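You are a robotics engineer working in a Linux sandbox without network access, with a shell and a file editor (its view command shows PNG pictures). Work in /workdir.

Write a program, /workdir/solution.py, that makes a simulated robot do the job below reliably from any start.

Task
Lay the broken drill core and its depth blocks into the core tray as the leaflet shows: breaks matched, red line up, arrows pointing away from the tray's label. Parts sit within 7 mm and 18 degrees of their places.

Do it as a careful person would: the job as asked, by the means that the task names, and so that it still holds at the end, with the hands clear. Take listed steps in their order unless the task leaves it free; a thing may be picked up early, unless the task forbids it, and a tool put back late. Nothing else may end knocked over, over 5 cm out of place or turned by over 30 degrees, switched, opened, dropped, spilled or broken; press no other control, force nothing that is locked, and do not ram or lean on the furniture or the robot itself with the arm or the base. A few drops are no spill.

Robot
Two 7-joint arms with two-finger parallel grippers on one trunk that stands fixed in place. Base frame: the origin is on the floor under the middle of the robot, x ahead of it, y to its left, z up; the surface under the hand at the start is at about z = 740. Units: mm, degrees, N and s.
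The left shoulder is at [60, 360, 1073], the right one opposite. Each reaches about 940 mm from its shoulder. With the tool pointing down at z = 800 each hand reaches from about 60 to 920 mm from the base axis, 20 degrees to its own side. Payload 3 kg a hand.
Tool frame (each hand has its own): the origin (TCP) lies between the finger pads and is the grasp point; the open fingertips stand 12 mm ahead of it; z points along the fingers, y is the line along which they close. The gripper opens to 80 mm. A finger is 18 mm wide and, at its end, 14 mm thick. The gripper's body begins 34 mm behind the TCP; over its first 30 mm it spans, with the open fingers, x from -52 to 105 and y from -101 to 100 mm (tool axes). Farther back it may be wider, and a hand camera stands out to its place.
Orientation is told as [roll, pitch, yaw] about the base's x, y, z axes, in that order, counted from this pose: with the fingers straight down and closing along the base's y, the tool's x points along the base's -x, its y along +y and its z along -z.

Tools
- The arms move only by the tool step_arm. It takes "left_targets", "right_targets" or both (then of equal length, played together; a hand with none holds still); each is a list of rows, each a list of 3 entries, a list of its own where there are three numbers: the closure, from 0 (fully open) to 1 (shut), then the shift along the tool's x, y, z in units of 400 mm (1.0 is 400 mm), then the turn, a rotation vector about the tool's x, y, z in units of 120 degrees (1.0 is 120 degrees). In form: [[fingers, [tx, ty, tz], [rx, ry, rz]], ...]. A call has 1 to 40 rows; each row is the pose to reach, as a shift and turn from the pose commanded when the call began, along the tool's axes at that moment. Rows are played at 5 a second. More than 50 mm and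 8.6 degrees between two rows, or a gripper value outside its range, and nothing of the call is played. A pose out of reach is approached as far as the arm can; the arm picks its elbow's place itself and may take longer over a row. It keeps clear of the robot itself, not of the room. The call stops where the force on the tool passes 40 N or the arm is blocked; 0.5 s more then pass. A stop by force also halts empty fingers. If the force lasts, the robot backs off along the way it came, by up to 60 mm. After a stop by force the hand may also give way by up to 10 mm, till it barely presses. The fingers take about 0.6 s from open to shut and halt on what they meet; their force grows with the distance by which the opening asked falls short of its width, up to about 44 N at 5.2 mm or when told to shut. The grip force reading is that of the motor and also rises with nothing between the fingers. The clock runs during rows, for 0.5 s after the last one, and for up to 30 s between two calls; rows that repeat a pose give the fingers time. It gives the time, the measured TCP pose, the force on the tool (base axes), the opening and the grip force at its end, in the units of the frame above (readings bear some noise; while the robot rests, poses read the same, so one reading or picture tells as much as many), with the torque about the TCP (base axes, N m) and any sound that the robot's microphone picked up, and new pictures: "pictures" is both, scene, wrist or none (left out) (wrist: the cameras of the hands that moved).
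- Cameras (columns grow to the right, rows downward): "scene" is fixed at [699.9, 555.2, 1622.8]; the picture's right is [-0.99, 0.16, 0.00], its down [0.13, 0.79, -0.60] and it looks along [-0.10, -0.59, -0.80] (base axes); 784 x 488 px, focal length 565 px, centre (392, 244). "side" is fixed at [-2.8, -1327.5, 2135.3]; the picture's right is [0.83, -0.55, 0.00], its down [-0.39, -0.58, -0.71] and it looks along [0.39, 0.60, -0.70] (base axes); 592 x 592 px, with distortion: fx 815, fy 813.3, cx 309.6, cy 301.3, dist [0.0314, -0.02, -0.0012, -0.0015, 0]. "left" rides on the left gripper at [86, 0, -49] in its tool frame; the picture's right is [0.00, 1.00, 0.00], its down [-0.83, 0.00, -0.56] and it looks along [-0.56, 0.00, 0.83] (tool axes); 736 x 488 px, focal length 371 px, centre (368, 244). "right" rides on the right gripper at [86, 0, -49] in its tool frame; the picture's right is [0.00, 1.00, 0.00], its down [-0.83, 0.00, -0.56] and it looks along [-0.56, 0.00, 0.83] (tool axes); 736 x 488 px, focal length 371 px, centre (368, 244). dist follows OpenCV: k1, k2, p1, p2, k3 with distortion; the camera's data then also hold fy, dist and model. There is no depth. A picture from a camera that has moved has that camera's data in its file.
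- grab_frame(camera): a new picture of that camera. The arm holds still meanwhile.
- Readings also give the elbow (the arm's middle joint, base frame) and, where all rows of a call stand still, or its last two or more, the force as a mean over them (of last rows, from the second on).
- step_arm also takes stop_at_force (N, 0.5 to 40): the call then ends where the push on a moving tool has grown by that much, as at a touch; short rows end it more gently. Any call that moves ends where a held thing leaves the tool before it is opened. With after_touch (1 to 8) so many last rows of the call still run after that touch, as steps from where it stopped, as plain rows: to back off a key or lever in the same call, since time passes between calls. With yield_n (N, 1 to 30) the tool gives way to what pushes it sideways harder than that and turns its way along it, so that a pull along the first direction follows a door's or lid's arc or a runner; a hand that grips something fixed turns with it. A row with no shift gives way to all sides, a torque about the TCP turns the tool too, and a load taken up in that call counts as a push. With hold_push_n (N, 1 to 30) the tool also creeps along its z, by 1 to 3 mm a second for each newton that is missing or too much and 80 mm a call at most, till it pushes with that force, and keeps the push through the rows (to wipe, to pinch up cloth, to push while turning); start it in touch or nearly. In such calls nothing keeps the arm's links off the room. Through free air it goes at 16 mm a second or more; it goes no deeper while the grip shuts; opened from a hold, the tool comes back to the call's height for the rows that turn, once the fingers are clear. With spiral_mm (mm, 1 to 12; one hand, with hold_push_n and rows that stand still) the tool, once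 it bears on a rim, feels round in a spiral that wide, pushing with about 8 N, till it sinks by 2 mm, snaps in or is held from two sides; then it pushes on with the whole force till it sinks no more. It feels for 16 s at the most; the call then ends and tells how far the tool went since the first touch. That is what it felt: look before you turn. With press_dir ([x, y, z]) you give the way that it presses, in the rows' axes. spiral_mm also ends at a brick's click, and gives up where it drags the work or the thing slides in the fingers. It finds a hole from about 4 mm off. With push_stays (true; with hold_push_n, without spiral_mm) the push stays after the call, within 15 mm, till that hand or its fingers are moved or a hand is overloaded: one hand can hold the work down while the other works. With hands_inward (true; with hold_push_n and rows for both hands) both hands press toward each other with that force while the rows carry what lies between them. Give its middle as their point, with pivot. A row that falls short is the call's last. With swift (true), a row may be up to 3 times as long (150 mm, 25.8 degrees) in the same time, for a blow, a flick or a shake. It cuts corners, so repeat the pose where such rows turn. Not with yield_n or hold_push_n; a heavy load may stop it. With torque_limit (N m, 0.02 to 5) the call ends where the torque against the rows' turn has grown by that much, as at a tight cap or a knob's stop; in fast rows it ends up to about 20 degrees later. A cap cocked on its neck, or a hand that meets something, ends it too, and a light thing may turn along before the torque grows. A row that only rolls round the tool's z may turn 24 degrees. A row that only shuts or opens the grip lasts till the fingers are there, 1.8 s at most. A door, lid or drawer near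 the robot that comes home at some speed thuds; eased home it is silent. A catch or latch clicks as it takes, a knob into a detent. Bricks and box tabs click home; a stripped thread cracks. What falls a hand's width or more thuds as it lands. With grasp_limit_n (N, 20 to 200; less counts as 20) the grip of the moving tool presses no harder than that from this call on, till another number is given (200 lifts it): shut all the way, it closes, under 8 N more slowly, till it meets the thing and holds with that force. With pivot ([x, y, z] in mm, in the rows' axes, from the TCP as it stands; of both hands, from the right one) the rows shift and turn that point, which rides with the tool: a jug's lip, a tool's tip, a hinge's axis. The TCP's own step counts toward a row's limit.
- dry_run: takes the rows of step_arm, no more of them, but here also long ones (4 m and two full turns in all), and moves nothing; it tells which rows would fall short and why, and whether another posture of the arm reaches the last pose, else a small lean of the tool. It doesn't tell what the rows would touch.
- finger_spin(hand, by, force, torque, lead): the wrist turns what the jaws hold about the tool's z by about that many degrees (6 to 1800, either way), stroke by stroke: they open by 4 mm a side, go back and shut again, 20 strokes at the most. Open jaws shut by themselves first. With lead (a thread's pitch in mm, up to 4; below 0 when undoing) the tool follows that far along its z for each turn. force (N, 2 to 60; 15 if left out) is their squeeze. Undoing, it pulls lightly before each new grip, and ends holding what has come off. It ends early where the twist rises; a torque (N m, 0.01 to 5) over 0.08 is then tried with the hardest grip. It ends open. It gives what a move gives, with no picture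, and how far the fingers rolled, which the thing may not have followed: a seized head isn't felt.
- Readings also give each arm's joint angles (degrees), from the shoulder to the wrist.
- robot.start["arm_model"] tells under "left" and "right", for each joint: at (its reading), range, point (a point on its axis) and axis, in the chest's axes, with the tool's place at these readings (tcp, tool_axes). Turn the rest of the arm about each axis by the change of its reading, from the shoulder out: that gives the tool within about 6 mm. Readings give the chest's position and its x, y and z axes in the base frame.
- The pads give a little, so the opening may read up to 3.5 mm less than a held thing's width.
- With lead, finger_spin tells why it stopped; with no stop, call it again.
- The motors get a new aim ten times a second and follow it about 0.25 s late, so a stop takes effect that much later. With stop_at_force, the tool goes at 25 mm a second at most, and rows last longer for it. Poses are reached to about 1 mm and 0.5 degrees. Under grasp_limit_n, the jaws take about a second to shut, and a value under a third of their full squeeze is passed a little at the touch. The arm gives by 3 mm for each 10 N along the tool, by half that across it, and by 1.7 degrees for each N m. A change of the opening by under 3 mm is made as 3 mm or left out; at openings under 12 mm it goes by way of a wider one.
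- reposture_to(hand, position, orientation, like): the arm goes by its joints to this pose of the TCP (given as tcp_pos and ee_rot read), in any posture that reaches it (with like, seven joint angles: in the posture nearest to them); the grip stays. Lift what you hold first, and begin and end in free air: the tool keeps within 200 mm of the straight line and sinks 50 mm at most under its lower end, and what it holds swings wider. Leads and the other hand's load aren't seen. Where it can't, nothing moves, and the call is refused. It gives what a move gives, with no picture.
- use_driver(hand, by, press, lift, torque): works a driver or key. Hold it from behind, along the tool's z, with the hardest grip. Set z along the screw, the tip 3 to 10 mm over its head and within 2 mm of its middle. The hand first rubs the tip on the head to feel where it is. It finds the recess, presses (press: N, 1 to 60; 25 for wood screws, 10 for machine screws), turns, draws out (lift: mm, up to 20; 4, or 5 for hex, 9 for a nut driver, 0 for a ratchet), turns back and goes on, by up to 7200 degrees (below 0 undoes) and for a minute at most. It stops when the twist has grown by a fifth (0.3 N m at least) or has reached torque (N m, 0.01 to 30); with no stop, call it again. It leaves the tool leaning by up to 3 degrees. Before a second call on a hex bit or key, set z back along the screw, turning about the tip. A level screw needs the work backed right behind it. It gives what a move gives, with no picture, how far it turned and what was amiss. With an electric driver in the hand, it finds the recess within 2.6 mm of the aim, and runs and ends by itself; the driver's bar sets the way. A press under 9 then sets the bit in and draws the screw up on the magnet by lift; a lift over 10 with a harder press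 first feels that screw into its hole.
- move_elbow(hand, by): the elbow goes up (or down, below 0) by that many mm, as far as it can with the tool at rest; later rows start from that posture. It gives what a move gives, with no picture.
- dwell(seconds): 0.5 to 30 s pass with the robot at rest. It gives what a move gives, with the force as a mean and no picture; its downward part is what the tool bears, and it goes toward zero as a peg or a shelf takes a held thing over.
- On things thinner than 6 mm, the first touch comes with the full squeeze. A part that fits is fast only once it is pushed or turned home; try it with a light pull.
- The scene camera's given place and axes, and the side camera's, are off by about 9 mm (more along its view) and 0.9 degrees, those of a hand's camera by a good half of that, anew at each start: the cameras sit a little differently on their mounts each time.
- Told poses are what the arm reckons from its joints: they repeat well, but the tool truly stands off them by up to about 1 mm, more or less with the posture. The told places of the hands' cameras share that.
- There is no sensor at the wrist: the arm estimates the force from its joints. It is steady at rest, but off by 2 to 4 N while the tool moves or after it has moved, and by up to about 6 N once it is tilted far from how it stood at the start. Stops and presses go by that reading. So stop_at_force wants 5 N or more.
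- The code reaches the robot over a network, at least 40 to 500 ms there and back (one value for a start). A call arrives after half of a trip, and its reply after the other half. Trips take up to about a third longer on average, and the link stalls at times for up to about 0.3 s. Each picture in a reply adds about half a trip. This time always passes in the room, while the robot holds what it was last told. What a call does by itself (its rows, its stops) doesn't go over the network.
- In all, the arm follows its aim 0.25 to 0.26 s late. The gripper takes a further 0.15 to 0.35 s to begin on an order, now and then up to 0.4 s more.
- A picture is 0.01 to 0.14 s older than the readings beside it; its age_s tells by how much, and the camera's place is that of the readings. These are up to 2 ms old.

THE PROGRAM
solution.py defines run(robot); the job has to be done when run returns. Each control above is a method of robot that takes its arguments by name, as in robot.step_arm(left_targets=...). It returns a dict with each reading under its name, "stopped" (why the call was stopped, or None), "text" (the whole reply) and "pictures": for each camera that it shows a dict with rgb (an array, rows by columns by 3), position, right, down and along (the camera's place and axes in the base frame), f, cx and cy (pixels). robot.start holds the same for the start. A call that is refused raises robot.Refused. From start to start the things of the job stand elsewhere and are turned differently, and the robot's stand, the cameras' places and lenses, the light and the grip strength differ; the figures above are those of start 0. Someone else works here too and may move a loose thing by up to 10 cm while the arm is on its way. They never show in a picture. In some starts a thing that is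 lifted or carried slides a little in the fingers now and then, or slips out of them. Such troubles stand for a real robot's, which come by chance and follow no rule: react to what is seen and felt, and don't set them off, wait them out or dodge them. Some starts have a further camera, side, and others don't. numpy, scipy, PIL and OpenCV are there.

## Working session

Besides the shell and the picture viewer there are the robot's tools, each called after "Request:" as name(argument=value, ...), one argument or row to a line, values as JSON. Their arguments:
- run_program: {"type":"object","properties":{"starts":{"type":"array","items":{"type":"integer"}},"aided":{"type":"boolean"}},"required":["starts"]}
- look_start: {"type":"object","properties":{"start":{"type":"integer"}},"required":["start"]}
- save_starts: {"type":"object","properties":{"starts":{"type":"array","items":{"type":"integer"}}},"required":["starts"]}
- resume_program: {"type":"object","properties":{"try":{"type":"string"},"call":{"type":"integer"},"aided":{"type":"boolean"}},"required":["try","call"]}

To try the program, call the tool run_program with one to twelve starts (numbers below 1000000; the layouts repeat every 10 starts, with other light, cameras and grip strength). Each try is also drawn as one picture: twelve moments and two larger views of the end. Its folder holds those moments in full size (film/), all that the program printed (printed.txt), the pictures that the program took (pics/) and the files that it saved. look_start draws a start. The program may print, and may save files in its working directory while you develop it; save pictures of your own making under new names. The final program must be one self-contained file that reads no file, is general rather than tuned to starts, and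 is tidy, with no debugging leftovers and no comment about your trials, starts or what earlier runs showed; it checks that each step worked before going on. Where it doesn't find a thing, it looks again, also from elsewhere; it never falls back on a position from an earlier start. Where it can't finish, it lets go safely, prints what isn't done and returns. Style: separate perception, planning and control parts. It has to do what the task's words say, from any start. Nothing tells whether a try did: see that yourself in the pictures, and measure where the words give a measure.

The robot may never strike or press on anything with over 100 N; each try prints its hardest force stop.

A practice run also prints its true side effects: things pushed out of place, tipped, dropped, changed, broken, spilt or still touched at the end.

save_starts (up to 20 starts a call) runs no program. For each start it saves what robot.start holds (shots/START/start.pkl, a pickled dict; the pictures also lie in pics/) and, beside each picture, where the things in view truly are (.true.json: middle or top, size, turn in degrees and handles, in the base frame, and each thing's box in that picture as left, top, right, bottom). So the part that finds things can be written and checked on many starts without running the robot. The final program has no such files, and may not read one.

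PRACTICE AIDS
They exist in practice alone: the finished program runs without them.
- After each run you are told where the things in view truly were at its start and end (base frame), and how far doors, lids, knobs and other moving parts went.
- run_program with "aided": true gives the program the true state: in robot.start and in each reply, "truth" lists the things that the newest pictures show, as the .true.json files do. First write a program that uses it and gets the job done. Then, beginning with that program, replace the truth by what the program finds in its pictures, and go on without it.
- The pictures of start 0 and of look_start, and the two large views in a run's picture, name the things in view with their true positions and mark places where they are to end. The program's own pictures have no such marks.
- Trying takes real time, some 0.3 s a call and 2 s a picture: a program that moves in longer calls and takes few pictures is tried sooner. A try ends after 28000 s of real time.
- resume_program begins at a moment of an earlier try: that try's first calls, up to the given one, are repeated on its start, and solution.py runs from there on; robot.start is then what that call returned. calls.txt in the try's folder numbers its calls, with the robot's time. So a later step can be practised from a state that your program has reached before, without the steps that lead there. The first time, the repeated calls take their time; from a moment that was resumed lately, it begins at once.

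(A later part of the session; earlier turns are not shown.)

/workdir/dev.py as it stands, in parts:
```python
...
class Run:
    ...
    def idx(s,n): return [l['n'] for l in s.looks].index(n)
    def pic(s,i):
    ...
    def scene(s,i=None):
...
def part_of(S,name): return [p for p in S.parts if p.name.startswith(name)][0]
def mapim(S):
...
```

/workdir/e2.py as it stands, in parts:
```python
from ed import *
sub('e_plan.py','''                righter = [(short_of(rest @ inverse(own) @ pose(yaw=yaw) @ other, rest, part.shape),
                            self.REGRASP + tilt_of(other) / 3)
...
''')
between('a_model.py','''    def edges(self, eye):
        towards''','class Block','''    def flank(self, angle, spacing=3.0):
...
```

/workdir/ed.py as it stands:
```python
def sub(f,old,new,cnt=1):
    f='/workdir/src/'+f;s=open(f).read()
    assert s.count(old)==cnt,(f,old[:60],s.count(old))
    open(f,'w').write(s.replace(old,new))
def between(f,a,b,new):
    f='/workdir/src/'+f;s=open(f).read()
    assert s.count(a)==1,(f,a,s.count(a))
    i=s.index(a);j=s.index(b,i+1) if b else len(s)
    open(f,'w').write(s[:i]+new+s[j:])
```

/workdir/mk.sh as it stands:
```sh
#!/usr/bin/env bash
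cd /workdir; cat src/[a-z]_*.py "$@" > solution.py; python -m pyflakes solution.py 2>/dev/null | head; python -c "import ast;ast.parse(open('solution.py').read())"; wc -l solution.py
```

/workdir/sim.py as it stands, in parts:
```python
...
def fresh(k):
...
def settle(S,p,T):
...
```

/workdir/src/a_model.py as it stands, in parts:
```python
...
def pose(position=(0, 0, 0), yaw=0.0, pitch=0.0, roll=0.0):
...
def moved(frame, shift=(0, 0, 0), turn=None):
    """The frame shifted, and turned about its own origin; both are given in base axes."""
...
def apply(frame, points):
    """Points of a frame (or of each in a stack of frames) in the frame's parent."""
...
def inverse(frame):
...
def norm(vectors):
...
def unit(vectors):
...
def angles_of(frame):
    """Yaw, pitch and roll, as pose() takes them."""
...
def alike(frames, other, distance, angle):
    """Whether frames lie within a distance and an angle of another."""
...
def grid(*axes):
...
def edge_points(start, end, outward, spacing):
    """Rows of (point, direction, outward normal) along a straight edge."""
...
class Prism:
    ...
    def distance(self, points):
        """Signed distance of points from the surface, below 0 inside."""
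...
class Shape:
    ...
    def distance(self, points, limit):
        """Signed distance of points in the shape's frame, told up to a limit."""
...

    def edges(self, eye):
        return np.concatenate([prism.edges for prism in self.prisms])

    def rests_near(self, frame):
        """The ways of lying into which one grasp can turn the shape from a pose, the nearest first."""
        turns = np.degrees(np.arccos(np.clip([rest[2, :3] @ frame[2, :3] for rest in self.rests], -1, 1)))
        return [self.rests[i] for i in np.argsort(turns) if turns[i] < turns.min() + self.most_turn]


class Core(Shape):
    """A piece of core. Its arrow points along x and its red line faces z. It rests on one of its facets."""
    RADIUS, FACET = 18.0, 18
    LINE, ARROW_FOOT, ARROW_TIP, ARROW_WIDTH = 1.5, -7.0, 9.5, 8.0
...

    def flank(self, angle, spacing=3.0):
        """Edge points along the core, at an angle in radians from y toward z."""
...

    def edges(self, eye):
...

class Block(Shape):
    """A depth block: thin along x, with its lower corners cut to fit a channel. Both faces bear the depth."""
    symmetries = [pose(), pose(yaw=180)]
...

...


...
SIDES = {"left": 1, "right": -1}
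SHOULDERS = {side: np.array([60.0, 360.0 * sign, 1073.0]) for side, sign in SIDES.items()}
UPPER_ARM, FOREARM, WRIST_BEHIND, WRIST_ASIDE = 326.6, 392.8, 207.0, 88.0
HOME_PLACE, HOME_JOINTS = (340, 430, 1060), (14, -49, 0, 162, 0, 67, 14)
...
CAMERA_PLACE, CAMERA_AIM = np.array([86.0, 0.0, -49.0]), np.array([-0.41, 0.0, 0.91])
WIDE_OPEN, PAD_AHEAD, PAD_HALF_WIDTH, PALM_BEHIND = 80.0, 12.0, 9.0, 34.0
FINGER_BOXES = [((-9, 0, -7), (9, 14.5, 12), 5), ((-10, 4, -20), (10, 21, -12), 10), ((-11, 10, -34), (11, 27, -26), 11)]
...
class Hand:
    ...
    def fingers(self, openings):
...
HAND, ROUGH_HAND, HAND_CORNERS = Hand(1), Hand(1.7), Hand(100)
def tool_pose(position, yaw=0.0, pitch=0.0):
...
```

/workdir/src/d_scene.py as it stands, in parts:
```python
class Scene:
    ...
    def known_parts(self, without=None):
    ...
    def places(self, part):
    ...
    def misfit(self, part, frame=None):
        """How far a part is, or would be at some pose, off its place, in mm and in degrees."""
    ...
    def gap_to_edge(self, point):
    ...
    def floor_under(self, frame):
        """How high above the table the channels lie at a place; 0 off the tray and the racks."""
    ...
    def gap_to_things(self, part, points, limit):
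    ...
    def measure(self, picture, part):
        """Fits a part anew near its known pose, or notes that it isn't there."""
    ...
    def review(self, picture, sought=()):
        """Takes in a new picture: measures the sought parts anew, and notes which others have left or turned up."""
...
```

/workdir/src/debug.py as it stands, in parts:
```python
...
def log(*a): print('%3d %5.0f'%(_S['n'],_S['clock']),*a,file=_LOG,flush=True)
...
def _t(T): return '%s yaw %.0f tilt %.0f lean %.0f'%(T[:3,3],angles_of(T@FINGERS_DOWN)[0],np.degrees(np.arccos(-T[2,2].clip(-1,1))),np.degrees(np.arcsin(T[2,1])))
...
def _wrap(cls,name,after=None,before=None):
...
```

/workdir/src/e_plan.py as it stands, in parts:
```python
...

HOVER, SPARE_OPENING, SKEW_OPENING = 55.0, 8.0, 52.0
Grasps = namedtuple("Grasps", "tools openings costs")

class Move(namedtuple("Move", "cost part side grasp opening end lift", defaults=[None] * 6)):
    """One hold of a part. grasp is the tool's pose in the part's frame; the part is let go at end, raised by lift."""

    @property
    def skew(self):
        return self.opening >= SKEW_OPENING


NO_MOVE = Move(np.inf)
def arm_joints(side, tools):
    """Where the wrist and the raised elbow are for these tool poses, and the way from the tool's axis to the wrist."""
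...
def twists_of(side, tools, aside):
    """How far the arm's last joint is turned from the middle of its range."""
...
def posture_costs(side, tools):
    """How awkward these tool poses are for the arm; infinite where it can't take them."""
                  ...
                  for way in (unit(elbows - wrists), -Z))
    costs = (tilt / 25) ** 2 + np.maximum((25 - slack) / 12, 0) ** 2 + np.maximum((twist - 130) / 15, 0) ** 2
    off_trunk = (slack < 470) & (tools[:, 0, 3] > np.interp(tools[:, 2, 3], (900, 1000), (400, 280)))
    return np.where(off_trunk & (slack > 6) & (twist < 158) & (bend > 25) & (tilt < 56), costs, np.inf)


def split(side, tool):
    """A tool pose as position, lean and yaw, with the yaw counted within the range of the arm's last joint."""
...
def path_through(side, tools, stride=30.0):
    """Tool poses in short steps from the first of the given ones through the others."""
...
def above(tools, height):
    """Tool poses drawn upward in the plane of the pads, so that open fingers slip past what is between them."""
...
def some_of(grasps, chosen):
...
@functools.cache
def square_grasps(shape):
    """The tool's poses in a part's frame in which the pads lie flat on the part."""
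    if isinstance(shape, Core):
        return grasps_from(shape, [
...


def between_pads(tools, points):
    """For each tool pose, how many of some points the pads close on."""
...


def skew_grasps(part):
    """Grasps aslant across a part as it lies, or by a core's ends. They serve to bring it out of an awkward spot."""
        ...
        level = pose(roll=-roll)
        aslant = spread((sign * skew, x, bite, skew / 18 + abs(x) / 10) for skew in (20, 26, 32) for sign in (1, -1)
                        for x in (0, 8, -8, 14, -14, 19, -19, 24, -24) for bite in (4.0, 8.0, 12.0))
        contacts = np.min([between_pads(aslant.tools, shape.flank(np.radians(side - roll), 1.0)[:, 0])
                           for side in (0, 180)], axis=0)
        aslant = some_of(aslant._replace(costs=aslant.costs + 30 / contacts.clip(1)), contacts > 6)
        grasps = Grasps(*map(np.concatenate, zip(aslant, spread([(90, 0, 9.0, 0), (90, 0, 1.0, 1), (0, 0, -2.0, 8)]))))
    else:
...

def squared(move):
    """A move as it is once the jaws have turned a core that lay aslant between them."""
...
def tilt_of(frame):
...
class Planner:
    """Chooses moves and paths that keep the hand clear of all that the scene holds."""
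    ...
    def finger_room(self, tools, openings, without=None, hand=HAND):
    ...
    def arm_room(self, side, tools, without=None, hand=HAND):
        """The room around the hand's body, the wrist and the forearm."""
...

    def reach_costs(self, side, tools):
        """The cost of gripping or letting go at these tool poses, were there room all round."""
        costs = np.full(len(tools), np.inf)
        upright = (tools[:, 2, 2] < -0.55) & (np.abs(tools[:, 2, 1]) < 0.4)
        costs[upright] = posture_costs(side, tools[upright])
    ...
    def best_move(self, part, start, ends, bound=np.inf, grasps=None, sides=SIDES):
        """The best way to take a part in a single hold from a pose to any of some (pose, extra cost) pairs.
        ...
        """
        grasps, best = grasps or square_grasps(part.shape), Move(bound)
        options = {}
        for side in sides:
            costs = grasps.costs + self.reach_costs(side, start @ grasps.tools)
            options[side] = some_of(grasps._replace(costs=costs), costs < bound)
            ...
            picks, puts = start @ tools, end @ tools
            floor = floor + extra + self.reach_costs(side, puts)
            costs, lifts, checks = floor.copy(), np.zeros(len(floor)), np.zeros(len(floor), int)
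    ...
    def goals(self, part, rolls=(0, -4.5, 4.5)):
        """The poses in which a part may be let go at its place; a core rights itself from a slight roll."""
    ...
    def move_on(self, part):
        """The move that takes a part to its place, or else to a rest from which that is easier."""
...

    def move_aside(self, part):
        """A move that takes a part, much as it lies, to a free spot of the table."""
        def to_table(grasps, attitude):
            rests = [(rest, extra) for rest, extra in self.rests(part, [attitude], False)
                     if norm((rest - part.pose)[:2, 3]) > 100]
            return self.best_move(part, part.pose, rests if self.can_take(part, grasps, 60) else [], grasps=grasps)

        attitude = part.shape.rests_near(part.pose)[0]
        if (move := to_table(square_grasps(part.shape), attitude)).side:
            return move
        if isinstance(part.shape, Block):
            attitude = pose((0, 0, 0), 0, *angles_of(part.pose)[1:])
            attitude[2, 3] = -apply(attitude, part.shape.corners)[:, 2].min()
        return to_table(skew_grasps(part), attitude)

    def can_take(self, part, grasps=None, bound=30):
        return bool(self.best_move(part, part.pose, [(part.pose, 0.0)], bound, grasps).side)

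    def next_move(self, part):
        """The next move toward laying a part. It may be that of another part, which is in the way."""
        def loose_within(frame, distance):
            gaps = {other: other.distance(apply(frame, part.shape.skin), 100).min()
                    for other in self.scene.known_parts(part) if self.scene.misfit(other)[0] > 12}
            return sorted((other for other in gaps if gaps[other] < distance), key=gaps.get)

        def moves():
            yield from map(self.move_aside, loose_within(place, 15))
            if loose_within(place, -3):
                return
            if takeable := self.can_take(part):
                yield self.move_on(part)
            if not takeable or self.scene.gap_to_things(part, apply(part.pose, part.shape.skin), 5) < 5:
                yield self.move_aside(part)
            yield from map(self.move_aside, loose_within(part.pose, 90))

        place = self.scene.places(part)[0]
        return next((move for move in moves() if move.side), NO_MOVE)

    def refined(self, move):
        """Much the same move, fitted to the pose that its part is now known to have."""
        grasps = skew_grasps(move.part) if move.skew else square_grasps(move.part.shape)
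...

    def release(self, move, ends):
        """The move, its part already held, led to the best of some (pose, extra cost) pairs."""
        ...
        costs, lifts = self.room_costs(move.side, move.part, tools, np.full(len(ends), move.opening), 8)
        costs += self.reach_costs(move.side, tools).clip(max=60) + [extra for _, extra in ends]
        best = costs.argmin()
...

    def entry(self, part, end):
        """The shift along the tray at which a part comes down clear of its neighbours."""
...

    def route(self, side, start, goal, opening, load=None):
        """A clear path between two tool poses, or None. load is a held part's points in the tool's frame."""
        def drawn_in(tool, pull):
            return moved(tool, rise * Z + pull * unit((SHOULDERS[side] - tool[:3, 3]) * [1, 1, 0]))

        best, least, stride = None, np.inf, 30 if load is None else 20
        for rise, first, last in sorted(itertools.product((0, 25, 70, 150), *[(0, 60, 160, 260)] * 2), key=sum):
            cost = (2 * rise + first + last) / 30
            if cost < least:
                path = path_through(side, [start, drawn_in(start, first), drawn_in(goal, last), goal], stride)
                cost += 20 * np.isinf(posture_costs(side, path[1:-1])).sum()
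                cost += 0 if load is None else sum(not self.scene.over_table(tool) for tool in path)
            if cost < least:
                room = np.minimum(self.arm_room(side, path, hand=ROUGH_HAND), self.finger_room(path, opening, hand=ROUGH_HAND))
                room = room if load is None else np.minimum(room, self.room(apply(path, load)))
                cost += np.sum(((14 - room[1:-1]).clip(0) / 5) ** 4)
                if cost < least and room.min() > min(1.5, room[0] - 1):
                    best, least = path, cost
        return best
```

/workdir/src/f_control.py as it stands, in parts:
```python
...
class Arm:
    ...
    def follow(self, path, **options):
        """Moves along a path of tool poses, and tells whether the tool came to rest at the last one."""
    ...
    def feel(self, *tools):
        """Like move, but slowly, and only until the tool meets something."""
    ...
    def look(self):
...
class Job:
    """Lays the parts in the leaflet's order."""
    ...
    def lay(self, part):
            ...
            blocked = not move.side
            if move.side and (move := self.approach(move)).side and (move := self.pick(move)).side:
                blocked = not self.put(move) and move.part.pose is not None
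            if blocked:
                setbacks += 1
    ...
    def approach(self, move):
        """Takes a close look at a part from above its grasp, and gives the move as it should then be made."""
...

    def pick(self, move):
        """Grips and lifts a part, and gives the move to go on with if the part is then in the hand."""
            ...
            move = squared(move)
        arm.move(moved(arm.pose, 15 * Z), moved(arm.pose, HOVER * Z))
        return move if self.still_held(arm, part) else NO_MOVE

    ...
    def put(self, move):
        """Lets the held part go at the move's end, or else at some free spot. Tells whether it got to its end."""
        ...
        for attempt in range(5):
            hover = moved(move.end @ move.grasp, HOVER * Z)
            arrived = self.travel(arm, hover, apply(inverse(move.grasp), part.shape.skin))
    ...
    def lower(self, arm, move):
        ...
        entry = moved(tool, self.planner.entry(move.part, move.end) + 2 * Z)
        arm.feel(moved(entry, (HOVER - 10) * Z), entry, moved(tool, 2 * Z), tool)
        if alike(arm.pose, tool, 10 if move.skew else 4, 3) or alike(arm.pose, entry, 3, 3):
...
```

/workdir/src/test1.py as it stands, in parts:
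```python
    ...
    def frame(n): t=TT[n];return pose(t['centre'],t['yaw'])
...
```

View /workdir/v/a.png

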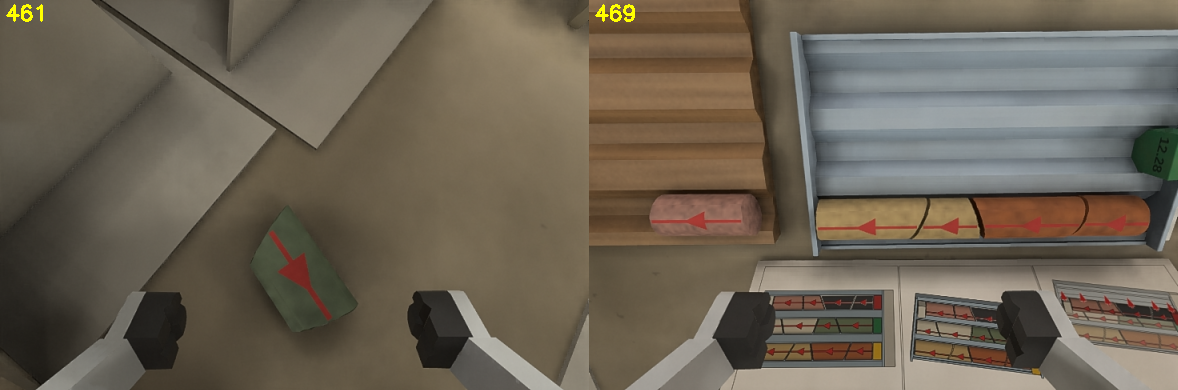

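```bash
cd /workdir && cat > e3.py <<'E'
from ed import *
between('a_model.py','''    def flank(self''','class Block','''    def edges(self, eye):
        towards = np.arctan2(eye[2], eye[1])
        aside = np.arccos(self.RADIUS / max(norm(eye[1:]), self.RADIUS))
        prism, flanks = self.prisms[0], []
        for angle in (towards - aside, towards + aside):
            normal = np.array([0, np.cos(angle), np.sin(angle)])
            start, end = (self.RADIUS * normal + x * X for x in prism.ends + prism.slopes * self.RADIUS * normal[1])
            flanks.append(edge_points(start, end, normal, 3.0))
        return np.concatenate([prism.edges] + flanks)


''')
between('e_plan.py','def between_pads','def skew_grasps','''def contact_lengths(core, level, tools):
    """For each tool pose, how long a stretch of a core both pads close on. Its slanted ends don't count."""
    (x_low, _, z_low), (x_high, _, z_high), _ = FINGER_BOXES[0]
    start, end = core.prisms[0].ends + np.abs(core.prisms[0].slopes) * (Core.RADIUS, -Core.RADIUS)
    flanks = apply(level, grid(np.arange(start, end), (Core.RADIUS, -Core.RADIUS), [0]).reshape(-1, 3))
    x, _, z = apply(inverse(tools), flanks).T
    return ((x_low < x) & (x < x_high) & (z_low < z) & (z < z_high)).reshape(-1, 2, len(tools)).sum(axis=0).min(axis=0)


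''')
sub('e_plan.py','''        contacts = np.min([between_pads(aslant.tools, shape.flank(np.radians(side - roll), 1.0)[:, 0])
                           for side in (0, 180)], axis=0)
        aslant = some_of(aslant._replace(costs=aslant.costs + 30 / contacts.clip(1)), contacts > 6)
''','''        contacts = contact_lengths(shape, level, aslant.tools)
        aslant = some_of(aslant._replace(costs=aslant.costs + 80 / contacts.clip(1) - 4), contacts > 3)
''')
sub('e_plan.py','''for x in (0, 8, -8, 14, -14, 19, -19, 24, -24) for bite in (4.0, 8.0, 12.0))''','''for x in range(-24, 25, 2) for bite in (5.0, 8.5, 12.0))''')
sub('e_plan.py','''np.maximum((25 - slack) / 12, 0) ** 2''','''np.maximum((25 - slack) / 12, 0) ** 3''')
sub('e_plan.py','''(slack > 6)''','''(slack > 2)''')
E
python e3.py; sed -i "s/'ov',\[.*for s in(0,180)\]/'ov',contact_lengths(p.shape,pose(roll=-roll),m.grasp[None])/" t17.py; /usr/bin/time -v python t17.py 2>&1 | grep -v "^\s" ; /usr/bin/time -v python t17.py 2>&1 | grep Maxim
```

```text
bash: line 331: /usr/bin/time: No such file or directory
```

```bash
cd /workdir && echo "import resource;print(resource.getrusage(0).ru_maxrss/1024)" >> t17.py; python t17.py
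```

```text
[ 951.02 -346.71  757.99] [-108.98    0.      0.55]
32.1 right 76.58838623721338 4.2s [11.78 -7.55  2.67] [0.53 0.85 0.06] ov [8] [ 940. -355.  761.   29.  -41. -139.] [2.27] [3.35] 29.1 True [14.   -0.16  2.6 ] True
32.1 right 76.58838623721338 4.2s [11.78 -7.55  2.67] [0.53 0.85 0.06] ov [8] [ 939. -355.  761.   30.  -40. -138.] [2.11] [3.35] 29.1 True [14.   -0.16  2.6 ] True
30.9 right 76.32089987709696 4.3s [ 9.95 -6.66  6.16] [0.53 0.85 0.06] ov [7] [ 940. -356.  764.   29.  -41. -139.] [2.84] [5.79] 27.9 True [12.   -0.37  6.1 ] True
27.4 right 71.91810256515404 4.4s [ 8.62 -5.09  6.1 ] [0.43 0.89 0.13] ov [10] [ 940. -353.  764.   31.  -40. -132.] [2.04] [5.8] 24.4 True [10.   -0.79  6.06] True
35.1 right 76.0651914012046 4.1s [ 9.73 -7.02  6.12] [0.52 0.84 0.13] ov [5] [ 940. -354.  764.   28.  -42. -136.] [4.65] [3.67] 32.1 True [12.   -0.79  6.06] True
32.1 right 76.58838623721338 4.0s [11.78 -7.55  2.67] [0.53 0.85 0.06] ov [8] [ 940. -353.  761.   29.  -41. -139.] [2.2] [3.35] 29.1 True [14.   -0.16  2.6 ] True
37.5 right 76.73352105229966 4.3s [13.47 -8.61  2.68] [0.53 0.85 0.06] ov [5] [ 940. -356.  761.   29.  -41. -140.] [3.25] [3.35] 34.4 True [16.   -0.16  2.6 ] True
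31.3 right 76.58838623721338 4.3s [11.78 -7.55  2.67] [0.53 0.85 0.06] ov [8] [ 939. -355.  761.   29.  -41. -139.] [3.09] [3.35] 28.3 True [14.   -0.16  2.6 ] True
617.84765625
```

```bash
cd /workdir && sed -i 's/(slack > 2)/(slack > 6)/' src/e_plan.py && cat > t29.py <<'E'
from dev import *
R=Run('016_start9');i=R.idx(461);S=R.scene(i);p=part_of(S,'short marl');S.measure(R.pic(i),p);p0=p.pose;print(p0[:3,3],angles_of(p0))
P=Planner(S)
for a in (18,36,54,72,108,144,180):
    p.pose=p0@pose((0,-np.radians(a)*18,0),roll=a)
    t=time.time();m=P.next_move(p);print(a,p.pose[:3,3],end=' ')
    if not m.side: print('none');continue
    T=p.pose@m.grasp;roll=angles_of(p.pose)[2]
    print('%.1f'%m.cost,m.side,m.opening,'%.1fs'%(time.time()-t),m.grasp[:3,3],m.grasp[:3,1],'ov',contact_lengths(p.shape,pose(roll=-roll),m.grasp[None]),split('right',T).round(),UPPER_ARM+FOREARM-norm(arm_joints('right',T[None])[0]-SHOULDERS['right']),P.arm_room('right',T[None],p))
E
python t29.py
```

```text
[ 951.02 -346.71  757.99] [-108.98    0.      0.55]
18 [ 945.67 -344.88  757.94] 37.2 right 76.59557418681933 4.3s [11.78 -6.35  4.88] [ 0.53  0.82 -0.2 ] ov [8] [ 935. -354.  761.   29.  -41. -139.] [7.1] [3.29]
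36 [ 940.33 -343.04  757.88] 40.1 right 71.15391749075845 4.7s [6.82 0.17 7.4 ] [ 0.43  0.8  -0.42] ov [12] [ 934. -348.  764.   31.  -40. -131.] [6.72] [5.68]
54 [ 934.98 -341.2   757.83] 35.9 right 44.0 0.6s [12.    6.04  9.85] [-0.   -0.85  0.52] ov [0] [ 927. -351.  768.   12.  -28.   75.] [6.4] [11.76]
72 [ 929.63 -339.36  757.77] 49.8 right 44.0 1.1s [12.    8.05  6.87] [-0.   -0.65  0.76] ov [0] [ 922. -349.  768.    2.  -25.   73.] [7.5] [8.37]
108 [ 918.94 -335.68  757.66] 81.3 right 44.0 1.6s [12.    9.55  0.  ] [-0. -0.  1.] ov [0] [ 912. -346.  767.   13.  -23.   74.] [12.19] [7.15]
144 [ 908.24 -332.    757.56] 110.3 right 44.0 1.9s [12.    6.94 -5.04] [-0.    0.59  0.81] ov [0] [ 902. -342.  766.    4.  -21.   73.] [17.81] [3.84]
180 [ 897.55 -328.33  757.45] 156.5 right 44.0 2.3s [12.    1.49 -9.44] [-0.    0.99  0.16] ov [6] [ 892. -339.  767.   16.  -15.   73.] [12.23] [3.95]
```

```bash
cd /workdir && cat > t30.py <<'E'
from sim import *
for k in range(10):
    S=fresh(k);P=Planner(S)
    for p in S.parts:
        if p.pose is None: print(k,p.name,'missing');p.pose=S.places(p)[0];continue
        m=P.best_move(p,p.pose,[(p.pose,0.)],60)
        if m.cost>14:
            print(k,p.name,p.pose[:3,3],angles_of(p.pose).round(),'%.0f'%m.cost,end=' | ')
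            if m.cost>30:
                for d in (-57,-38,-19,19,38,57):
                    T=moved(p.pose,d*unit(np.cross(Z,p.pose[:3,0])));print(d,'%.0f'%P.best_move(p,T,[(T,0.)],60).cost,end='; ')
                m=P.best_move(p,p.pose,[(p.pose,0.)],100,skew_grasps(p))
                if m.side: print('skew %.0f'%m.cost,m.grasp[:3,3],m.grasp[:3,1],contact_lengths(p.shape,pose(),m.grasp[None]),end='')
            print()
        p.pose=S.places(p)[0]
E
python t30.py
```

```text
1 short basalt piece [ 924.84 -367.66  757.82] [82. -0. -3.] inf | -57 inf; -38 inf; -19 inf; 19 9; 38 inf; 57 inf; skew 9 [-2.91 -0.63 13.67] [-0.98  0.01 -0.21] [0]
3 short laterite piece [ 908.4  -543.89  758.55] [-172.   -0.   -1.] 21 | 
4 long limestone piece [ 864.61 -375.87  757.78] [ 2.  0. -1.] inf | -57 inf; -38 inf; -19 inf; 19 inf; 38 inf; 57 inf; 
5 short marl piece [ 890.55 -637.85  758.12] [94.  0.  1.] inf | -57 inf; -38 inf; -19 inf; 19 7; 38 3; 57 inf; skew 14 [6.67 4.48 2.87] [-0.53  0.84 -0.09] [16]
9 short marl piece [ 950.65 -345.46  757.99] [-109.   -0.   -0.] inf | -57 8; -38 8; -19 15; 19 inf; 38 inf; 57 inf; 
```

```bash
cd /workdir && cat > e4.py <<'E'
from ed import *
sub('e_plan.py','''HOVER, SPARE_OPENING, SKEW_OPENING = 55.0, 8.0, 52.0
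''','''HOVER, LOW_HOVER, SPARE_OPENING, SKEW_OPENING = 55.0, 25.0, 8.0, 52.0
STROKE_ROLL, STROKE_DEPTH = 54.0, 2.0
''')
sub('e_plan.py','''    """One hold of a part. grasp is the tool's pose in the part's frame; the part is let go at end, raised by lift."""
''','''    """One hold of a part. grasp is the tool's pose in the part's frame; the part is let go at end, raised by lift.

    With an opening of 0 it is a stroke, in which the fingertips roll a core toward end.
    """
''')
sub('e_plan.py','''def square_grasps(shape):
    """The tool's poses in a part's frame in which the pads lie flat on the part."""
    if isinstance(shape, Core):''','''def square_grasps(part):
    """The tool's poses in a part's frame in which the pads lie flat on the part."""
    if isinstance(shape := part.shape, Core):''')
sub('e_plan.py','''for skew in (20, 26, 32) for sign in (1, -1)
                        for x in range(-24, 25, 2) for bite in (5.0, 8.5, 12.0))''','''for skew in (22, 33) for sign in (1, -1)
                        for x in range(-24, 25, 8) for bite in (6.0, 11.0))''')
sub('e_plan.py','''aslant.costs + 80 / contacts.clip(1) - 4), contacts > 3)''','''aslant.costs + 40 / contacts.clip(1)), contacts >= 12)''')
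sub('e_plan.py','''def squared(move):''','''def touches(part):
    """The tool's poses in which an edge of the shut fingertips presses on top of a core as it lies."""
    top = pose(roll=-angles_of(part.pose)[2]) @ pose((Core.RADIUS - STROKE_DEPTH) * Z)
    tools = [top @ pose(roll=45 * sign) @ tool_pose((0, sign * half_width, PAD_AHEAD), yaw + flip) for sign in (1, -1)
             for yaw, half_width in ((0, PAD_THICKNESS), (90, PAD_HALF_WIDTH)) for flip in (0, 180)]
    return Grasps(np.array(tools), *np.zeros((2, len(tools))))


def rolled(frame, angle):
    """A core's pose once it has rolled along the table by an angle."""
    return moved(frame @ pose(roll=angle), Core.RADIUS * np.radians(angle) * np.cross(frame[:3, 0], Z))


def stroke_of(move):
    """The tool poses in which the fingertips stay on one spot of a rolling core, and the core's pose after that."""
    start, way = move.part.pose, np.cross(move.part.pose[:3, 0], Z)
    angles = np.linspace(0, STROKE_ROLL, 12) * np.sign(way @ (move.end - start)[:3, 3])
    spot = Core.RADIUS * rolled(start, angles.mean())[2, :3]
    shifts = [apply(rolled(start, angle), spot) - start[:3, 3] - Core.RADIUS * Z for angle in angles]
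    return np.array([moved(start @ move.grasp, shift) for shift in shifts]), rolled(start, angles[-1])


def squared(move):''')
sub('a_model.py','''WIDE_OPEN, PAD_AHEAD, PAD_HALF_WIDTH, PALM_BEHIND = 80.0, 12.0, 9.0, 34.0''','''WIDE_OPEN, PAD_AHEAD, PAD_HALF_WIDTH, PAD_THICKNESS, PALM_BEHIND = 80.0, 12.0, 9.0, 14.0, 34.0''')
sub('e_plan.py','''    def reach_costs(self, side, tools):''','''    def reach_costs(self, side, tools, openings):''')
sub('e_plan.py','''(np.abs(tools[:, 2, 1]) < 0.4)''','''((np.abs(tools[:, 2, 1]) < 0.4) | (openings == 0))''')
sub('e_plan.py','''self.reach_costs(side, start @ grasps.tools)''','''self.reach_costs(side, start @ grasps.tools, grasps.openings)''')
sub('e_plan.py','''self.reach_costs(side, puts)''','''self.reach_costs(side, puts, openings)''')
sub('e_plan.py','''self.reach_costs(move.side, tools)''','''self.reach_costs(move.side, tools, move.opening)''')
sub('e_plan.py','''grasps or square_grasps(part.shape)''','''grasps or square_grasps(part)''')
between('e_plan.py','    def move_aside','    def release','''    def move_aside(self, part):
        """A move that takes a part, much as it lies, to a free spot of the table."""
        def to_table(grasps, attitude):
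            rests = [(rest, extra) for rest, extra in self.rests(part, [attitude], False)
                     if norm((rest - part.pose)[:2, 3]) > 150]
            return self.best_move(part, part.pose, rests if self.can_take(part, part.pose, grasps) else [], grasps=grasps)

        attitude = part.shape.rests_near(part.pose)[0]
        if (move := to_table(square_grasps(part), attitude)).side:
            return move
        if isinstance(part.shape, Block):
            attitude = pose((0, 0, 0), 0, *angles_of(part.pose)[1:])
            attitude[2, 3] = -apply(attitude, part.shape.corners)[:, 2].min()
        return to_table(skew_grasps(part), attitude)

    def roll_free(self, part):
        """A stroke that rolls a core over the table toward where it can be taken."""
        best = NO_MOVE
        for sign in (1, -1) if isinstance(part.shape, Core) and not self.scene.floor_under(part.pose) else ():
            ends = np.array([rolled(part.pose, sign * count * STROKE_ROLL) for count in range(1, 7)])
            free = np.minimum.accumulate(self.room(apply(ends, part.shape.skin) + 2 * Z, part)) > 0
            end = next((end for end in ends[free] if self.can_take(part, end)), None)
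            if end is not None and self.scene.gap_to_edge(end[:3, 3]) > 50:
                way = (end - part.pose)[:3, 3]
                move = self.best_move(part, part.pose, [(moved(part.pose, 35 * unit(way)), norm(way))],
                                      best.cost, touches(part))
                best = move if move.side else best
        return best

    def can_take(self, part, frame, grasps=None):
        return bool(self.best_move(part, frame, [(frame, 0.0)], 30, grasps).side)

    def next_move(self, part):
        """The next move toward laying a part. It may be that of another part, which is in the way."""
        def loose_within(frame, distance):
            gaps = {other: other.distance(apply(frame, part.shape.skin), 100).min()
                    for other in self.scene.known_parts(part) if self.scene.misfit(other)[0] > 12}
            return sorted((other for other in gaps if gaps[other] < distance), key=gaps.get)

        def moves():
            yield from map(self.move_aside, loose_within(place, 15))
            if loose_within(place, -3):
                return
            if self.can_take(part, part.pose):
                yield self.move_on(part)
                if self.scene.gap_to_things(part, apply(part.pose, part.shape.skin), 30) == 30:
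                    return
            yield self.move_aside(part)
            yield from map(self.move_aside, loose_within(part.pose, 60))
            yield self.roll_free(part)

        place = self.scene.places(part)[0]
        return next((move for move in moves() if move.side), NO_MOVE)

    def refined(self, move):
        """Much the same move, fitted to the pose that its part is now known to have."""
        grasps = (skew_grasps if move.skew else square_grasps if move.opening else touches)(move.part)
        ends = self.goals(move.part) if self.scene.misfit(move.part, move.end)[0] < 1 else [(move.end, 0.0)]
        return self.best_move(move.part, move.part.pose, ends, move.cost + 8,
                              some_of(grasps, alike(grasps.tools, move.grasp, 15, 20)), [move.side])

''')
between('e_plan.py','    def route',None,'''    def route(self, side, start, goal, opening, load=None):
        """A clear path between two tool poses, or None.

        load is a held part's points in the tool's frame. It is kept low near the table's edge, or away from it.
        """
        def via(tool, pull):
            level = tool[2, 3] if load is None else max(start[2, 3], goal[2, 3])
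            return moved(tool, (level + rise - tool[2, 3]) * Z + pull * unit((SHOULDERS[side] - tool[:3, 3]) * [1, 1, 0]))

        def exposure(tool):
            return max(1 - self.scene.gap_to_edge(tool[:3, 3]) / 130, 0) * (tool[2, 3] - self.scene.height) / 25

        best, least = None, np.inf
        stride, pulls = (30, (0, 60, 160, 260)) if load is None else (20, (0, 60, -90, 160, 260))
        ways = itertools.product((0, 25, 45, 80, 150), pulls, pulls)
        for cost, rise, first, last in sorted((np.abs(way) @ (2, 1, 1) / 30, *way) for way in ways):
            if cost < least:
                path = path_through(side, [start, via(start, first), via(goal, last), goal], stride)
                cost += 30 * np.isinf(posture_costs(side, path[1:-1])).sum()
                cost += 0 if load is None else sum(map(exposure, path))
            if cost < least:
                rooms = [self.arm_room(side, path, hand=ROUGH_HAND), self.finger_room(path, opening, hand=ROUGH_HAND)]
                room = np.min(rooms if load is None else rooms + [self.room(apply(path, load))], axis=0)
                cost += np.sum(((14 - room[1:-1]).clip(0) / 4) ** 4)
                if cost < least and room.min() > min(1.5, room[0] - 1):
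                    best, least = path, cost
        return best
''')
sub('f_control.py','''            if move.side and (move := self.approach(move)).side and (move := self.pick(move)).side:
                blocked = not self.put(move) and move.part.pose is not None
''','''            if move.side and (move := self.approach(move)).side:
                if not move.opening:
                    self.roll(move)
                elif (move := self.pick(move)).side:
                    blocked = not self.put(move) and move.part.pose is not None
''')
sub('f_control.py','''    def pick(self, move):''','''    def roll(self, move):
        """Rolls a core a little way under the fingertips, and looks how it has come to lie."""
        arm, (tools, end) = self.arms[move.side], stroke_of(move)
        if arm.feel(above(tools[0], HOVER - 10), above(tools[0], 8)):
            arm.follow(tools, stop_at_force=2.5 * arm.GUARD_FORCE)
            move.part.pose = end
        arm.move(moved(arm.pose, 15 * Z), moved(arm.pose, HOVER * Z))
        self.scene.review(arm.look(), [move.part])

    def pick(self, move):''')
sub('f_control.py','''        arm.move(moved(arm.pose, 15 * Z), moved(arm.pose, HOVER * Z))
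        return move if''','''        arm.move(moved(arm.pose, 12 * Z), moved(arm.pose, self.planner.hover_at(part.pose) * Z))
        return move if''')
sub('f_control.py','''            hover = moved(move.end @ move.grasp, HOVER * Z)''','''            hover = moved(move.end @ move.grasp, self.planner.hover_at(move.end) * Z)''')
sub('f_control.py','''        arm.feel(moved(entry, (HOVER - 10) * Z), entry,''','''        arm.feel(moved(entry, (self.planner.hover_at(move.end) - 10) * Z), entry,''')
sub('e_plan.py','''    def entry(self''','''    def hover_at(self, frame):
        """How high a part is held above a pose that it leaves or is bound for."""
        return HOVER if self.scene.floor_under(frame) else LOW_HOVER

    def entry(self''')
E
python e4.py; cat > t31.py <<'E'
# normal flow of all layouts, with routes
from sim import *
for k in map(int,sys.argv[1:]):
    S=fresh(k);P=Planner(S);print('layout',k);tt=time.time();rt=0;ex=[]
    for p in S.parts:
        out=[]
        for n in range(8):
            m=P.next_move(p)
            if not m.side: out.append('NONE');break
            q=m.part;T=q.pose@m.grasp;home=tool_pose(np.multiply(HOME_PLACE,(1,SIDES[m.side],1)))
            r1=P.route(m.side,home,above(T,55),m.opening) is not None;r2=True
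            if m.opening:
                keep,q.pose=q.pose,None;t=time.time();load=apply(inverse(m.grasp),q.shape.skin)
                path=P.route(m.side,moved(T,P.hover_at(keep)*Z),moved(m.end@m.grasp,P.hover_at(m.end)*Z),36,load);r2=path is not None;rt=max(rt,time.time()-t)
                if r2: ex.append((len(path),sum(S.gap_to_edge(t[:3,3])<110 for t in path),P.room(apply(path,load)).min(),P.arm_room(m.side,path).min(),np.isinf(posture_costs(m.side,path)).sum()))
                q.pose=settle(S,q,m.end)
            else: q.pose=stroke_of(m)[1]
            out.append('%s%s%s%.0f%s%s'%('' if q is p else '*','' if m.opening else 'roll-',m.side[0].upper() if m.skew else m.side[0],m.cost,'' if S.misfit(q)[0]<1 else '(%.0f,%.0f y%.0f t%.0f)'%(*q.pose[:2,3],angles_of(q.pose)[0],tilt_of(q.pose)),'' if r1 and r2 else ' ROUTE%s%s'%(r1,r2)))
            if S.misfit(p)[0]<1: break
        if len(out)>1 or 'N' in out[0] or 'RO' in out[0] or m.cost>10: print('  ',p.name,*out)
        p.pose=S.places(p)[0]
    ex=np.array(ex);print('   %.0fs route max %.1fs; steps %d strip %d; min room %s; unreachable %s'%(time.time()-tt,rt,ex[:,0].sum(),ex[:,1].sum(),np.sort(ex[:,2:4],0)[:3].T.round().tolist(),ex[:,4][ex[:,4]>0]),flush=True)
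E
(timeout 560 python t31.py 0 1 2 3 4 > o0.txt 2>&1 &) ; timeout 560 python t31.py 9 5 6 7 8 > o1.txt 2>&1; sleep 15; cat o0.txt o1.txt
```

```text
layout 0
   short sandstone piece l20(540,-12 y0 t0) r4
   short marl piece r16
   short limestone piece l18(540,-12 y180 t0) r0
   short granite piece l21(540,-12 y180 t0) r1
   17s route max 0.3s; steps 470 strip 65; min room [[11.0, 12.0, 15.0], [14.0, 16.0, 16.0]]; unreachable []
layout 1
   short laterite piece r22(604,-168 y180 t0) l6
   long laterite piece l26(588,180 y180 t0) r8
   short sandstone piece l27(604,-168 y0 t0) r4
   short marl piece r12
   short basalt piece R10(604,-168 y0 t0) l1
   12s route max 0.2s; steps 443 strip 85; min room [[5.0, 12.0, 14.0], [10.0, 11.0, 16.0]]; unreachable []
layout 2
   short sandstone piece l21(532,-124 y-135 t0) r4
   short limestone piece l17(532,192 y0 t0) r0
   13s route max 0.3s; steps 392 strip 75; min room [[8.0, 10.0, 12.0], [6.0, 16.0, 16.0]]; unreachable []
layout 3
   short laterite piece r36(592,48 y-135 t0) r5
   long laterite piece l21(592,48 y0 t0) r4
   short granite piece l26(592,40 y0 t0) r1
   11s route max 0.5s; steps 457 strip 75; min room [[12.0, 13.0, 13.0], [7.0, 16.0, 16.0]]; unreachable []
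layout 4
   long laterite piece l19(552,60 y180 t0) r4
   short sandstone piece r11
   long limestone piece *r3(552,56 y0 t0) NONE
   10s route max 0.2s; steps 405 strip 46; min room [[9.0, 15.0, 15.0], [10.0, 14.0, 16.0]]; unreachable []
layout 9
   short sandstone piece r13
   short marl piece NONE
   long basalt piece l68(540,248 y0 t54) l26(540,248 y0 t18) l2
   9s route max 0.2s; steps 371 strip 71; min room [[10.0, 11.0, 13.0], [15.0, 15.0, 16.0]]; unreachable []
layout 5
   long laterite piece l24(552,-272 y0 t0) r4
   short marl piece R15(552,-272 y180 t0) r0
   short limestone piece l20(552,-272 y0 t0) r0
   long basalt piece r11
   short granite piece l21(540,-12 y0 t0) r1
   13s route max 0.3s; steps 520 strip 80; min room [[11.0, 14.0, 15.0], [16.0, 16.0, 16.0]]; unreachable []
layout 6
   short laterite piece r22(576,-224 y-45 t0) r4
   long laterite piece l21(536,292 y0 t0) r4
   short granite piece l16(536,-40 y180 t0) r1
   18s route max 0.3s; steps 412 strip 83; min room [[9.0, 11.0, 12.0], [16.0, 16.0, 16.0]]; unreachable []
layout 7
   short limestone piece l15(568,-200 y0 t0) r0
   9s route max 0.3s; steps 361 strip 54; min room [[14.0, 15.0, 15.0], [14.0, 16.0, 16.0]]; unreachable []
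layout 8
   long laterite piece l18(540,20 y180 t0) r4
   long sandstone piece r18(544,24 y180 t0) r4
   17s route max 0.6s; steps 450 strip 60; min room [[-8.0, 12.0, 13.0], [11.0, 16.0, 16.0]]; unreachable []
```

```bash
cd /workdir && cat > t29.py <<'E'
from sim import *
S=fresh(9);p=part_of(S,'short marl');P=Planner(S)
G=touches(p);T=p.pose@G.tools
for d in (0,35):
  U=moved(T,d*np.cross(p.pose[:3,0],Z))
  print(U[:,:3,3]);print(P.reach_costs('right',U,G.openings),P.finger_room(U,G.openings,p),P.arm_room('right',U,p),P.arm_room('right',above(U,55),p),UPPER_ARM+FOREARM-norm(arm_joints('right',U)[0]-SHOULDERS['right']),twists_of('right',U,arm_joints('right',U)[2]),sep='\n')
for sign in (1,-1):
    ends = np.array([rolled(p.pose, sign * count * STROKE_ROLL) for count in range(1, 7)])
    print(ends[:,:3,3],P.room(apply(ends, p.shape.skin) + 2 * Z, p),[P.can_take(p,e) for e in ends])
E
python t29.py
```

```text
[[ 951.99 -345.91  792.37]
 [ 951.99 -345.91  792.37]
 [ 948.64 -344.78  788.84]
 [ 948.64 -344.78  788.84]
 [ 949.31 -345.01  792.37]
 [ 949.31 -345.01  792.37]
 [ 952.66 -346.14  788.84]
 [ 952.66 -346.14  788.84]]
[ inf  inf 6.32 6.32  inf  inf  inf  inf]
[16. 16. 16. 16. 16. 16. 16. 16.]
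[-51.7   -8.92 -51.18 -51.18  -2.85   9.96  -3.56  -3.56]
[-31.25  -9.03 -40.41 -40.41  16.    16.    -3.56  -3.56]
[   5.35    5.35    7.54    7.54 -247.44 -247.44 -251.1  -251.1 ]
[-176.03    3.97  -87.31   92.69 -155.69   24.31  -65.57  114.43]
[[ 918.83 -334.72  792.37]
 [ 918.83 -334.72  792.37]
 [ 915.48 -333.59  788.84]
 [ 915.48 -333.59  788.84]
 [ 916.15 -333.81  792.37]
 [ 916.15 -333.81  792.37]
 [ 919.5  -334.94  788.84]
 [ 919.5  -334.94  788.84]]
[ inf 3.24 3.24 3.24  inf  inf  inf  inf]
[16. 16. 16. 16. 16. 16. 16. 16.]
[-52.92 -13.03 -46.88 -46.88 -29.2    6.8  -32.95 -32.95]
[ -2.53   9.14 -26.52 -26.52   0.48  16.   -32.96 -32.96]
[  35.3    35.3    37.32   37.32 -213.97 -213.97 -217.64 -217.64]
[ 172.82   -7.18  -98.33   81.67 -156.3    23.7   -66.17  113.83]
[[ 934.57 -340.04  757.99]
 [ 918.5  -334.61  757.99]
 [ 902.43 -329.18  757.99]
 [ 886.35 -323.76  757.99]
 [ 870.28 -318.33  757.99]
 [ 854.21 -312.9   757.99]] [2.11 2.41 2.37 2.09 2.   1.83] [False, True, True, True, True, True]
[[ 966.72 -350.89  757.99]
 [ 982.79 -356.31  757.99]
 [ 998.87 -361.74  757.99]
 [1014.94 -367.17  757.99]
 [1031.01 -372.59  757.99]
 [1047.09 -378.02  757.99]] [2.09 2.37 2.41 2.11 2.   2.09] [False, False, False, False, False, False]
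```

```bash
cd /workdir && cat > e5.py <<'E'
from ed import *
between('e_plan.py','def touches','def rolled','''def touches(part):
    """The tool's poses in which an edge or a corner of the shut fingertips lies on top of a core."""
    tools = np.array([pose(roll=lean) @ pose(pitch=pitch) @ tool_pose((0, 0, 0), yaw)
                      for lean in (35, -35, 45, -45) for pitch in range(-30, 31, 10) for yaw in range(0, 360, 90)])
    tips = [corners[corners[:, 2] < corners[:, 2].min() + 0.1].mean(axis=0)
            for corners in apply(tools, HAND_CORNERS.fingers(0))]
    level = pose(roll=-angles_of(part.pose)[2])
    return Grasps(level @ moved(tools, Core.RADIUS * Z - tips), *np.zeros((2, len(tools))))


''')
sub('a_model.py','''WIDE_OPEN, PAD_AHEAD, PAD_HALF_WIDTH, PAD_THICKNESS, PALM_BEHIND = 80.0, 12.0, 9.0, 14.0, 34.0''','''WIDE_OPEN, PAD_AHEAD, PAD_HALF_WIDTH, PALM_BEHIND = 80.0, 12.0, 9.0, 34.0''')
sub('e_plan.py','''HOVER, LOW_HOVER, SPARE_OPENING, SKEW_OPENING = 55.0, 25.0, 8.0, 52.0
STROKE_ROLL, STROKE_DEPTH = 54.0, 2.0
''','''HOVER, LOW_HOVER, SPARE_OPENING, SKEW_OPENING, STROKE_ROLL = 55.0, 25.0, 8.0, 52.0, 54.0
''')
sub('f_control.py','''        if arm.feel(above(tools[0], HOVER - 10), above(tools[0], 8)):
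            arm.follow(tools, stop_at_force=2.5 * arm.GUARD_FORCE)
            move.part.pose = end
''','''        arm.feel(above(tools[0], HOVER - 10), moved(tools[0], 6 * Z), moved(tools[0], -5 * Z))
        if alike(arm.pose, tools[0], 6, 3):
            arm.follow(moved(tools, (arm.pose - tools[0])[:3, 3] - 2 * Z), stop_at_force=2.5 * arm.GUARD_FORCE)
            move.part.pose = end
        else:
            self.planner.mishaps[arm.side].append(tools[0])
''')
E
python e5.py; python t31.py 9; cat > src/only.py <<'E'


_undone=Job.undone
Job.undone=lambda s:[p for p in _undone(s) if p.name in('short marl piece','short basalt piece')]
skew_grasps0=skew_grasps
def skew_grasps(part):
    g=skew_grasps0(part);return some_of(g,g.costs<-99)
_wrap(Arm,'play',lambda a,r,t:a.opening==0 and a.gap<5 and log('   play',_t(a.pose),'aim',t[-1][:3,3],'F',np.array(_S['last'][a.side+'_wrist_force'])))
E
./mk.sh src/debug.py src/only.py
```

```text
layout 9
   short sandstone piece r13
   short marl piece NONE
   long basalt piece l68(540,248 y0 t54) l26(540,248 y0 t18) l2
   8s route max 0.2s; steps 371 strip 71; min room [[10.0, 11.0, 13.0], [15.0, 15.0, 16.0]]; unreachable []
1921 solution.py
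```

```bash
cd /workdir && cat > t29.py <<'E'
from sim import *
S=fresh(9);p=part_of(S,'short marl');P=Planner(S)
par=np.array([(l,pi,y) for l in (25,30,35,40,45,50) for pi in range(-50,51,10) for y in range(0,360,15)])
tools = np.array([pose(roll=l) @ pose(pitch=pi) @ tool_pose((0, 0, 0), y) for l,pi,y in par])
tips = [c[c[:, 2] < c[:, 2].min() + 0.1].mean(axis=0) for c in apply(tools, HAND_CORNERS.fingers(0))]
T=p.pose@moved(tools,18*Z-tips);o=np.zeros(len(T));out=[]
for d in (-8,25):
  U=moved(T,d*np.cross(p.pose[:3,0],Z))
  out+=[P.reach_costs('right',U,o),UPPER_ARM+FOREARM-norm(arm_joints('right',U)[0]-SHOULDERS['right']),P.arm_room('right',U,p),P.arm_room('right',above(U,55),p)]
out=np.column_stack([par]+out);ok=(out[:,4]>4)&(out[:,[5,6,9,10]].min(1)>2)
print(out[ok].round())
E
python t29.py
```

```text
[[ 50.  10. 195.  inf   4.   3.  16.   4.  33.   3.   5.]]
```

```bash
cd /workdir && cat > t29.py <<'E'
from sim import *
S=fresh(9);p=part_of(S,'short marl');P=Planner(S)
par=np.array([(l,pi,y) for l in (25,30,35,40,45,50,55) for pi in range(-50,51,10) for y in range(0,360,15)])
tools = np.array([pose(roll=l) @ pose(pitch=pi) @ tool_pose((0, 0, 0), y) for l,pi,y in par])
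tips = [c[c[:, 2] < c[:, 2].min() + 0.1].mean(axis=0) for c in apply(tools, HAND_CORNERS.fingers(0))]
for x,d0 in((0,0),(16,-8),(16,0)):
 T=p.pose@moved(tools,18*Z+x*X-tips);o=np.zeros(len(T));out=[]
 for d in (d0,25):
  U=moved(T,d*np.cross(p.pose[:3,0],Z))
  out+=[P.reach_costs('right',U,o),UPPER_ARM+FOREARM-norm(arm_joints('right',U)[0]-SHOULDERS['right']),P.arm_room('right',U,p),P.arm_room('right',above(U,55),p),P.room(apply(U,HAND.body),p)]
 out=np.column_stack([par]+out);ok=(out[:,4]>4)&(out[:,[5,6,10,11]].min(1)>2)&(out[:,3]<99)
 print(x,d0,ok.sum());o=out[ok];print(o[np.argsort(-o[:,4])[:12]].round())
cv2.imwrite('v/a.png',mapim(S)[...,::-1])
E
python t29.py
```

```text
0 0 8
[[ 50.  10. 195.   6.  11.   3.  16.   3.   4.  33.   3.   5.   3.]
 [ 40.  30. 210.   6.  10.   7.  16.   7.   4.  31.   6.  16.   6.]
 [ 45.  30. 180.   6.  10.   4.  16.   4.   4.  30.   4.  11.   4.]
 [ 45.  10. 195.   6.   9.  11.  16.  11.   3.  31.   6.  14.   6.]
 [ 45.  30. 165.   7.   9.  11.  13.  11.   4.  29.   7.  16.   7.]
 [ 45.  20. 210.   6.   8.   7.  16.   7.   4.  31.   7.  16.   7.]
 [ 40.  30. 195.   7.   8.   7.  16.   7.   4.  29.   7.  14.   7.]
 [ 40.  30. 180.   8.   6.  11.  16.  11.   4.  28.  11.  16.  11.]]
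16 -8 12
[[ 45.  20. 195.   6.   9.   7.  16.   7.   4.  38.   6.   7.   6.]
 [ 50.  10. 210.   7.   8.   5.  16.   5.   4.  37.   4.  16.   4.]
 [ 50.   0. 195.   7.   8.   5.  16.   5.   4.  36.   5.   6.   5.]
 [ 40.  30. 210.   7.   8.   7.  16.   7.   4.  36.   5.  16.   5.]
 [ 45.  30. 180.   7.   8.   4.  16.   4.   4.  35.   2.   9.   2.]
 [ 45.  20. 180.   7.   7.   8.  16.   8.   4.  37.   8.  10.   8.]
 [ 50.  30. 315.   9.   7.   8.   7.   9.   5.  33.   3.  16.   3.]
 [ 45.  10. 195.   7.   7.  11.  16.  11.   3.  36.   9.  12.   9.]
 [ 45.  20. 165.   7.   6.  13.  12.  13.   4.  36.  10.  16.  10.]
 [ 45.  20. 225.   7.   6.  10.  16.  10.   4.  36.   5.  16.   5.]
 [ 45.  30. 165.   8.   6.  11.  16.  11.   4.  33.   8.  16.   8.]
 [ 45.  20. 210.   8.   6.   7.  16.   7.   4.  35.   7.  16.   7.]]
16 0 39
[[ 40.  40. 300.   7.  17.   2.  11.   2.   6.  38.  16.  16.  16.]
 [ 45.  20. 195.   4.  16.   7.  16.   7.   4.  38.   6.   7.   6.]
 [ 50.  10. 210.   5.  15.   5.  16.   5.   4.  37.   4.  16.   4.]
 [ 50.   0. 195.   5.  15.   5.  16.   5.   4.  36.   5.   6.   5.]
 [ 40.  30. 210.   4.  15.   7.  16.   7.   4.  36.   5.  16.   5.]
 [ 45.  20. 180.   4.  14.   8.  16.   8.   4.  37.   8.  10.   8.]
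 [ 45.  30. 180.   5.  14.   4.  16.   4.   4.  35.   2.   9.   2.]
 [ 45.  10. 195.   4.  14.  11.  16.  11.   3.  36.   9.  12.   9.]
 [ 45.  20. 165.   5.  14.  13.  11.  13.   4.  36.  10.  16.  10.]
 [ 45.  20. 225.   5.  13.  10.  16.  10.   4.  36.   5.  16.   5.]
 [ 50.  30. 315.   6.  13.   7.  12.   7.   5.  33.   3.  16.   3.]
 [ 45.  20. 210.   5.  13.   7.  16.   7.   4.  35.   7.  16.   7.]]
```

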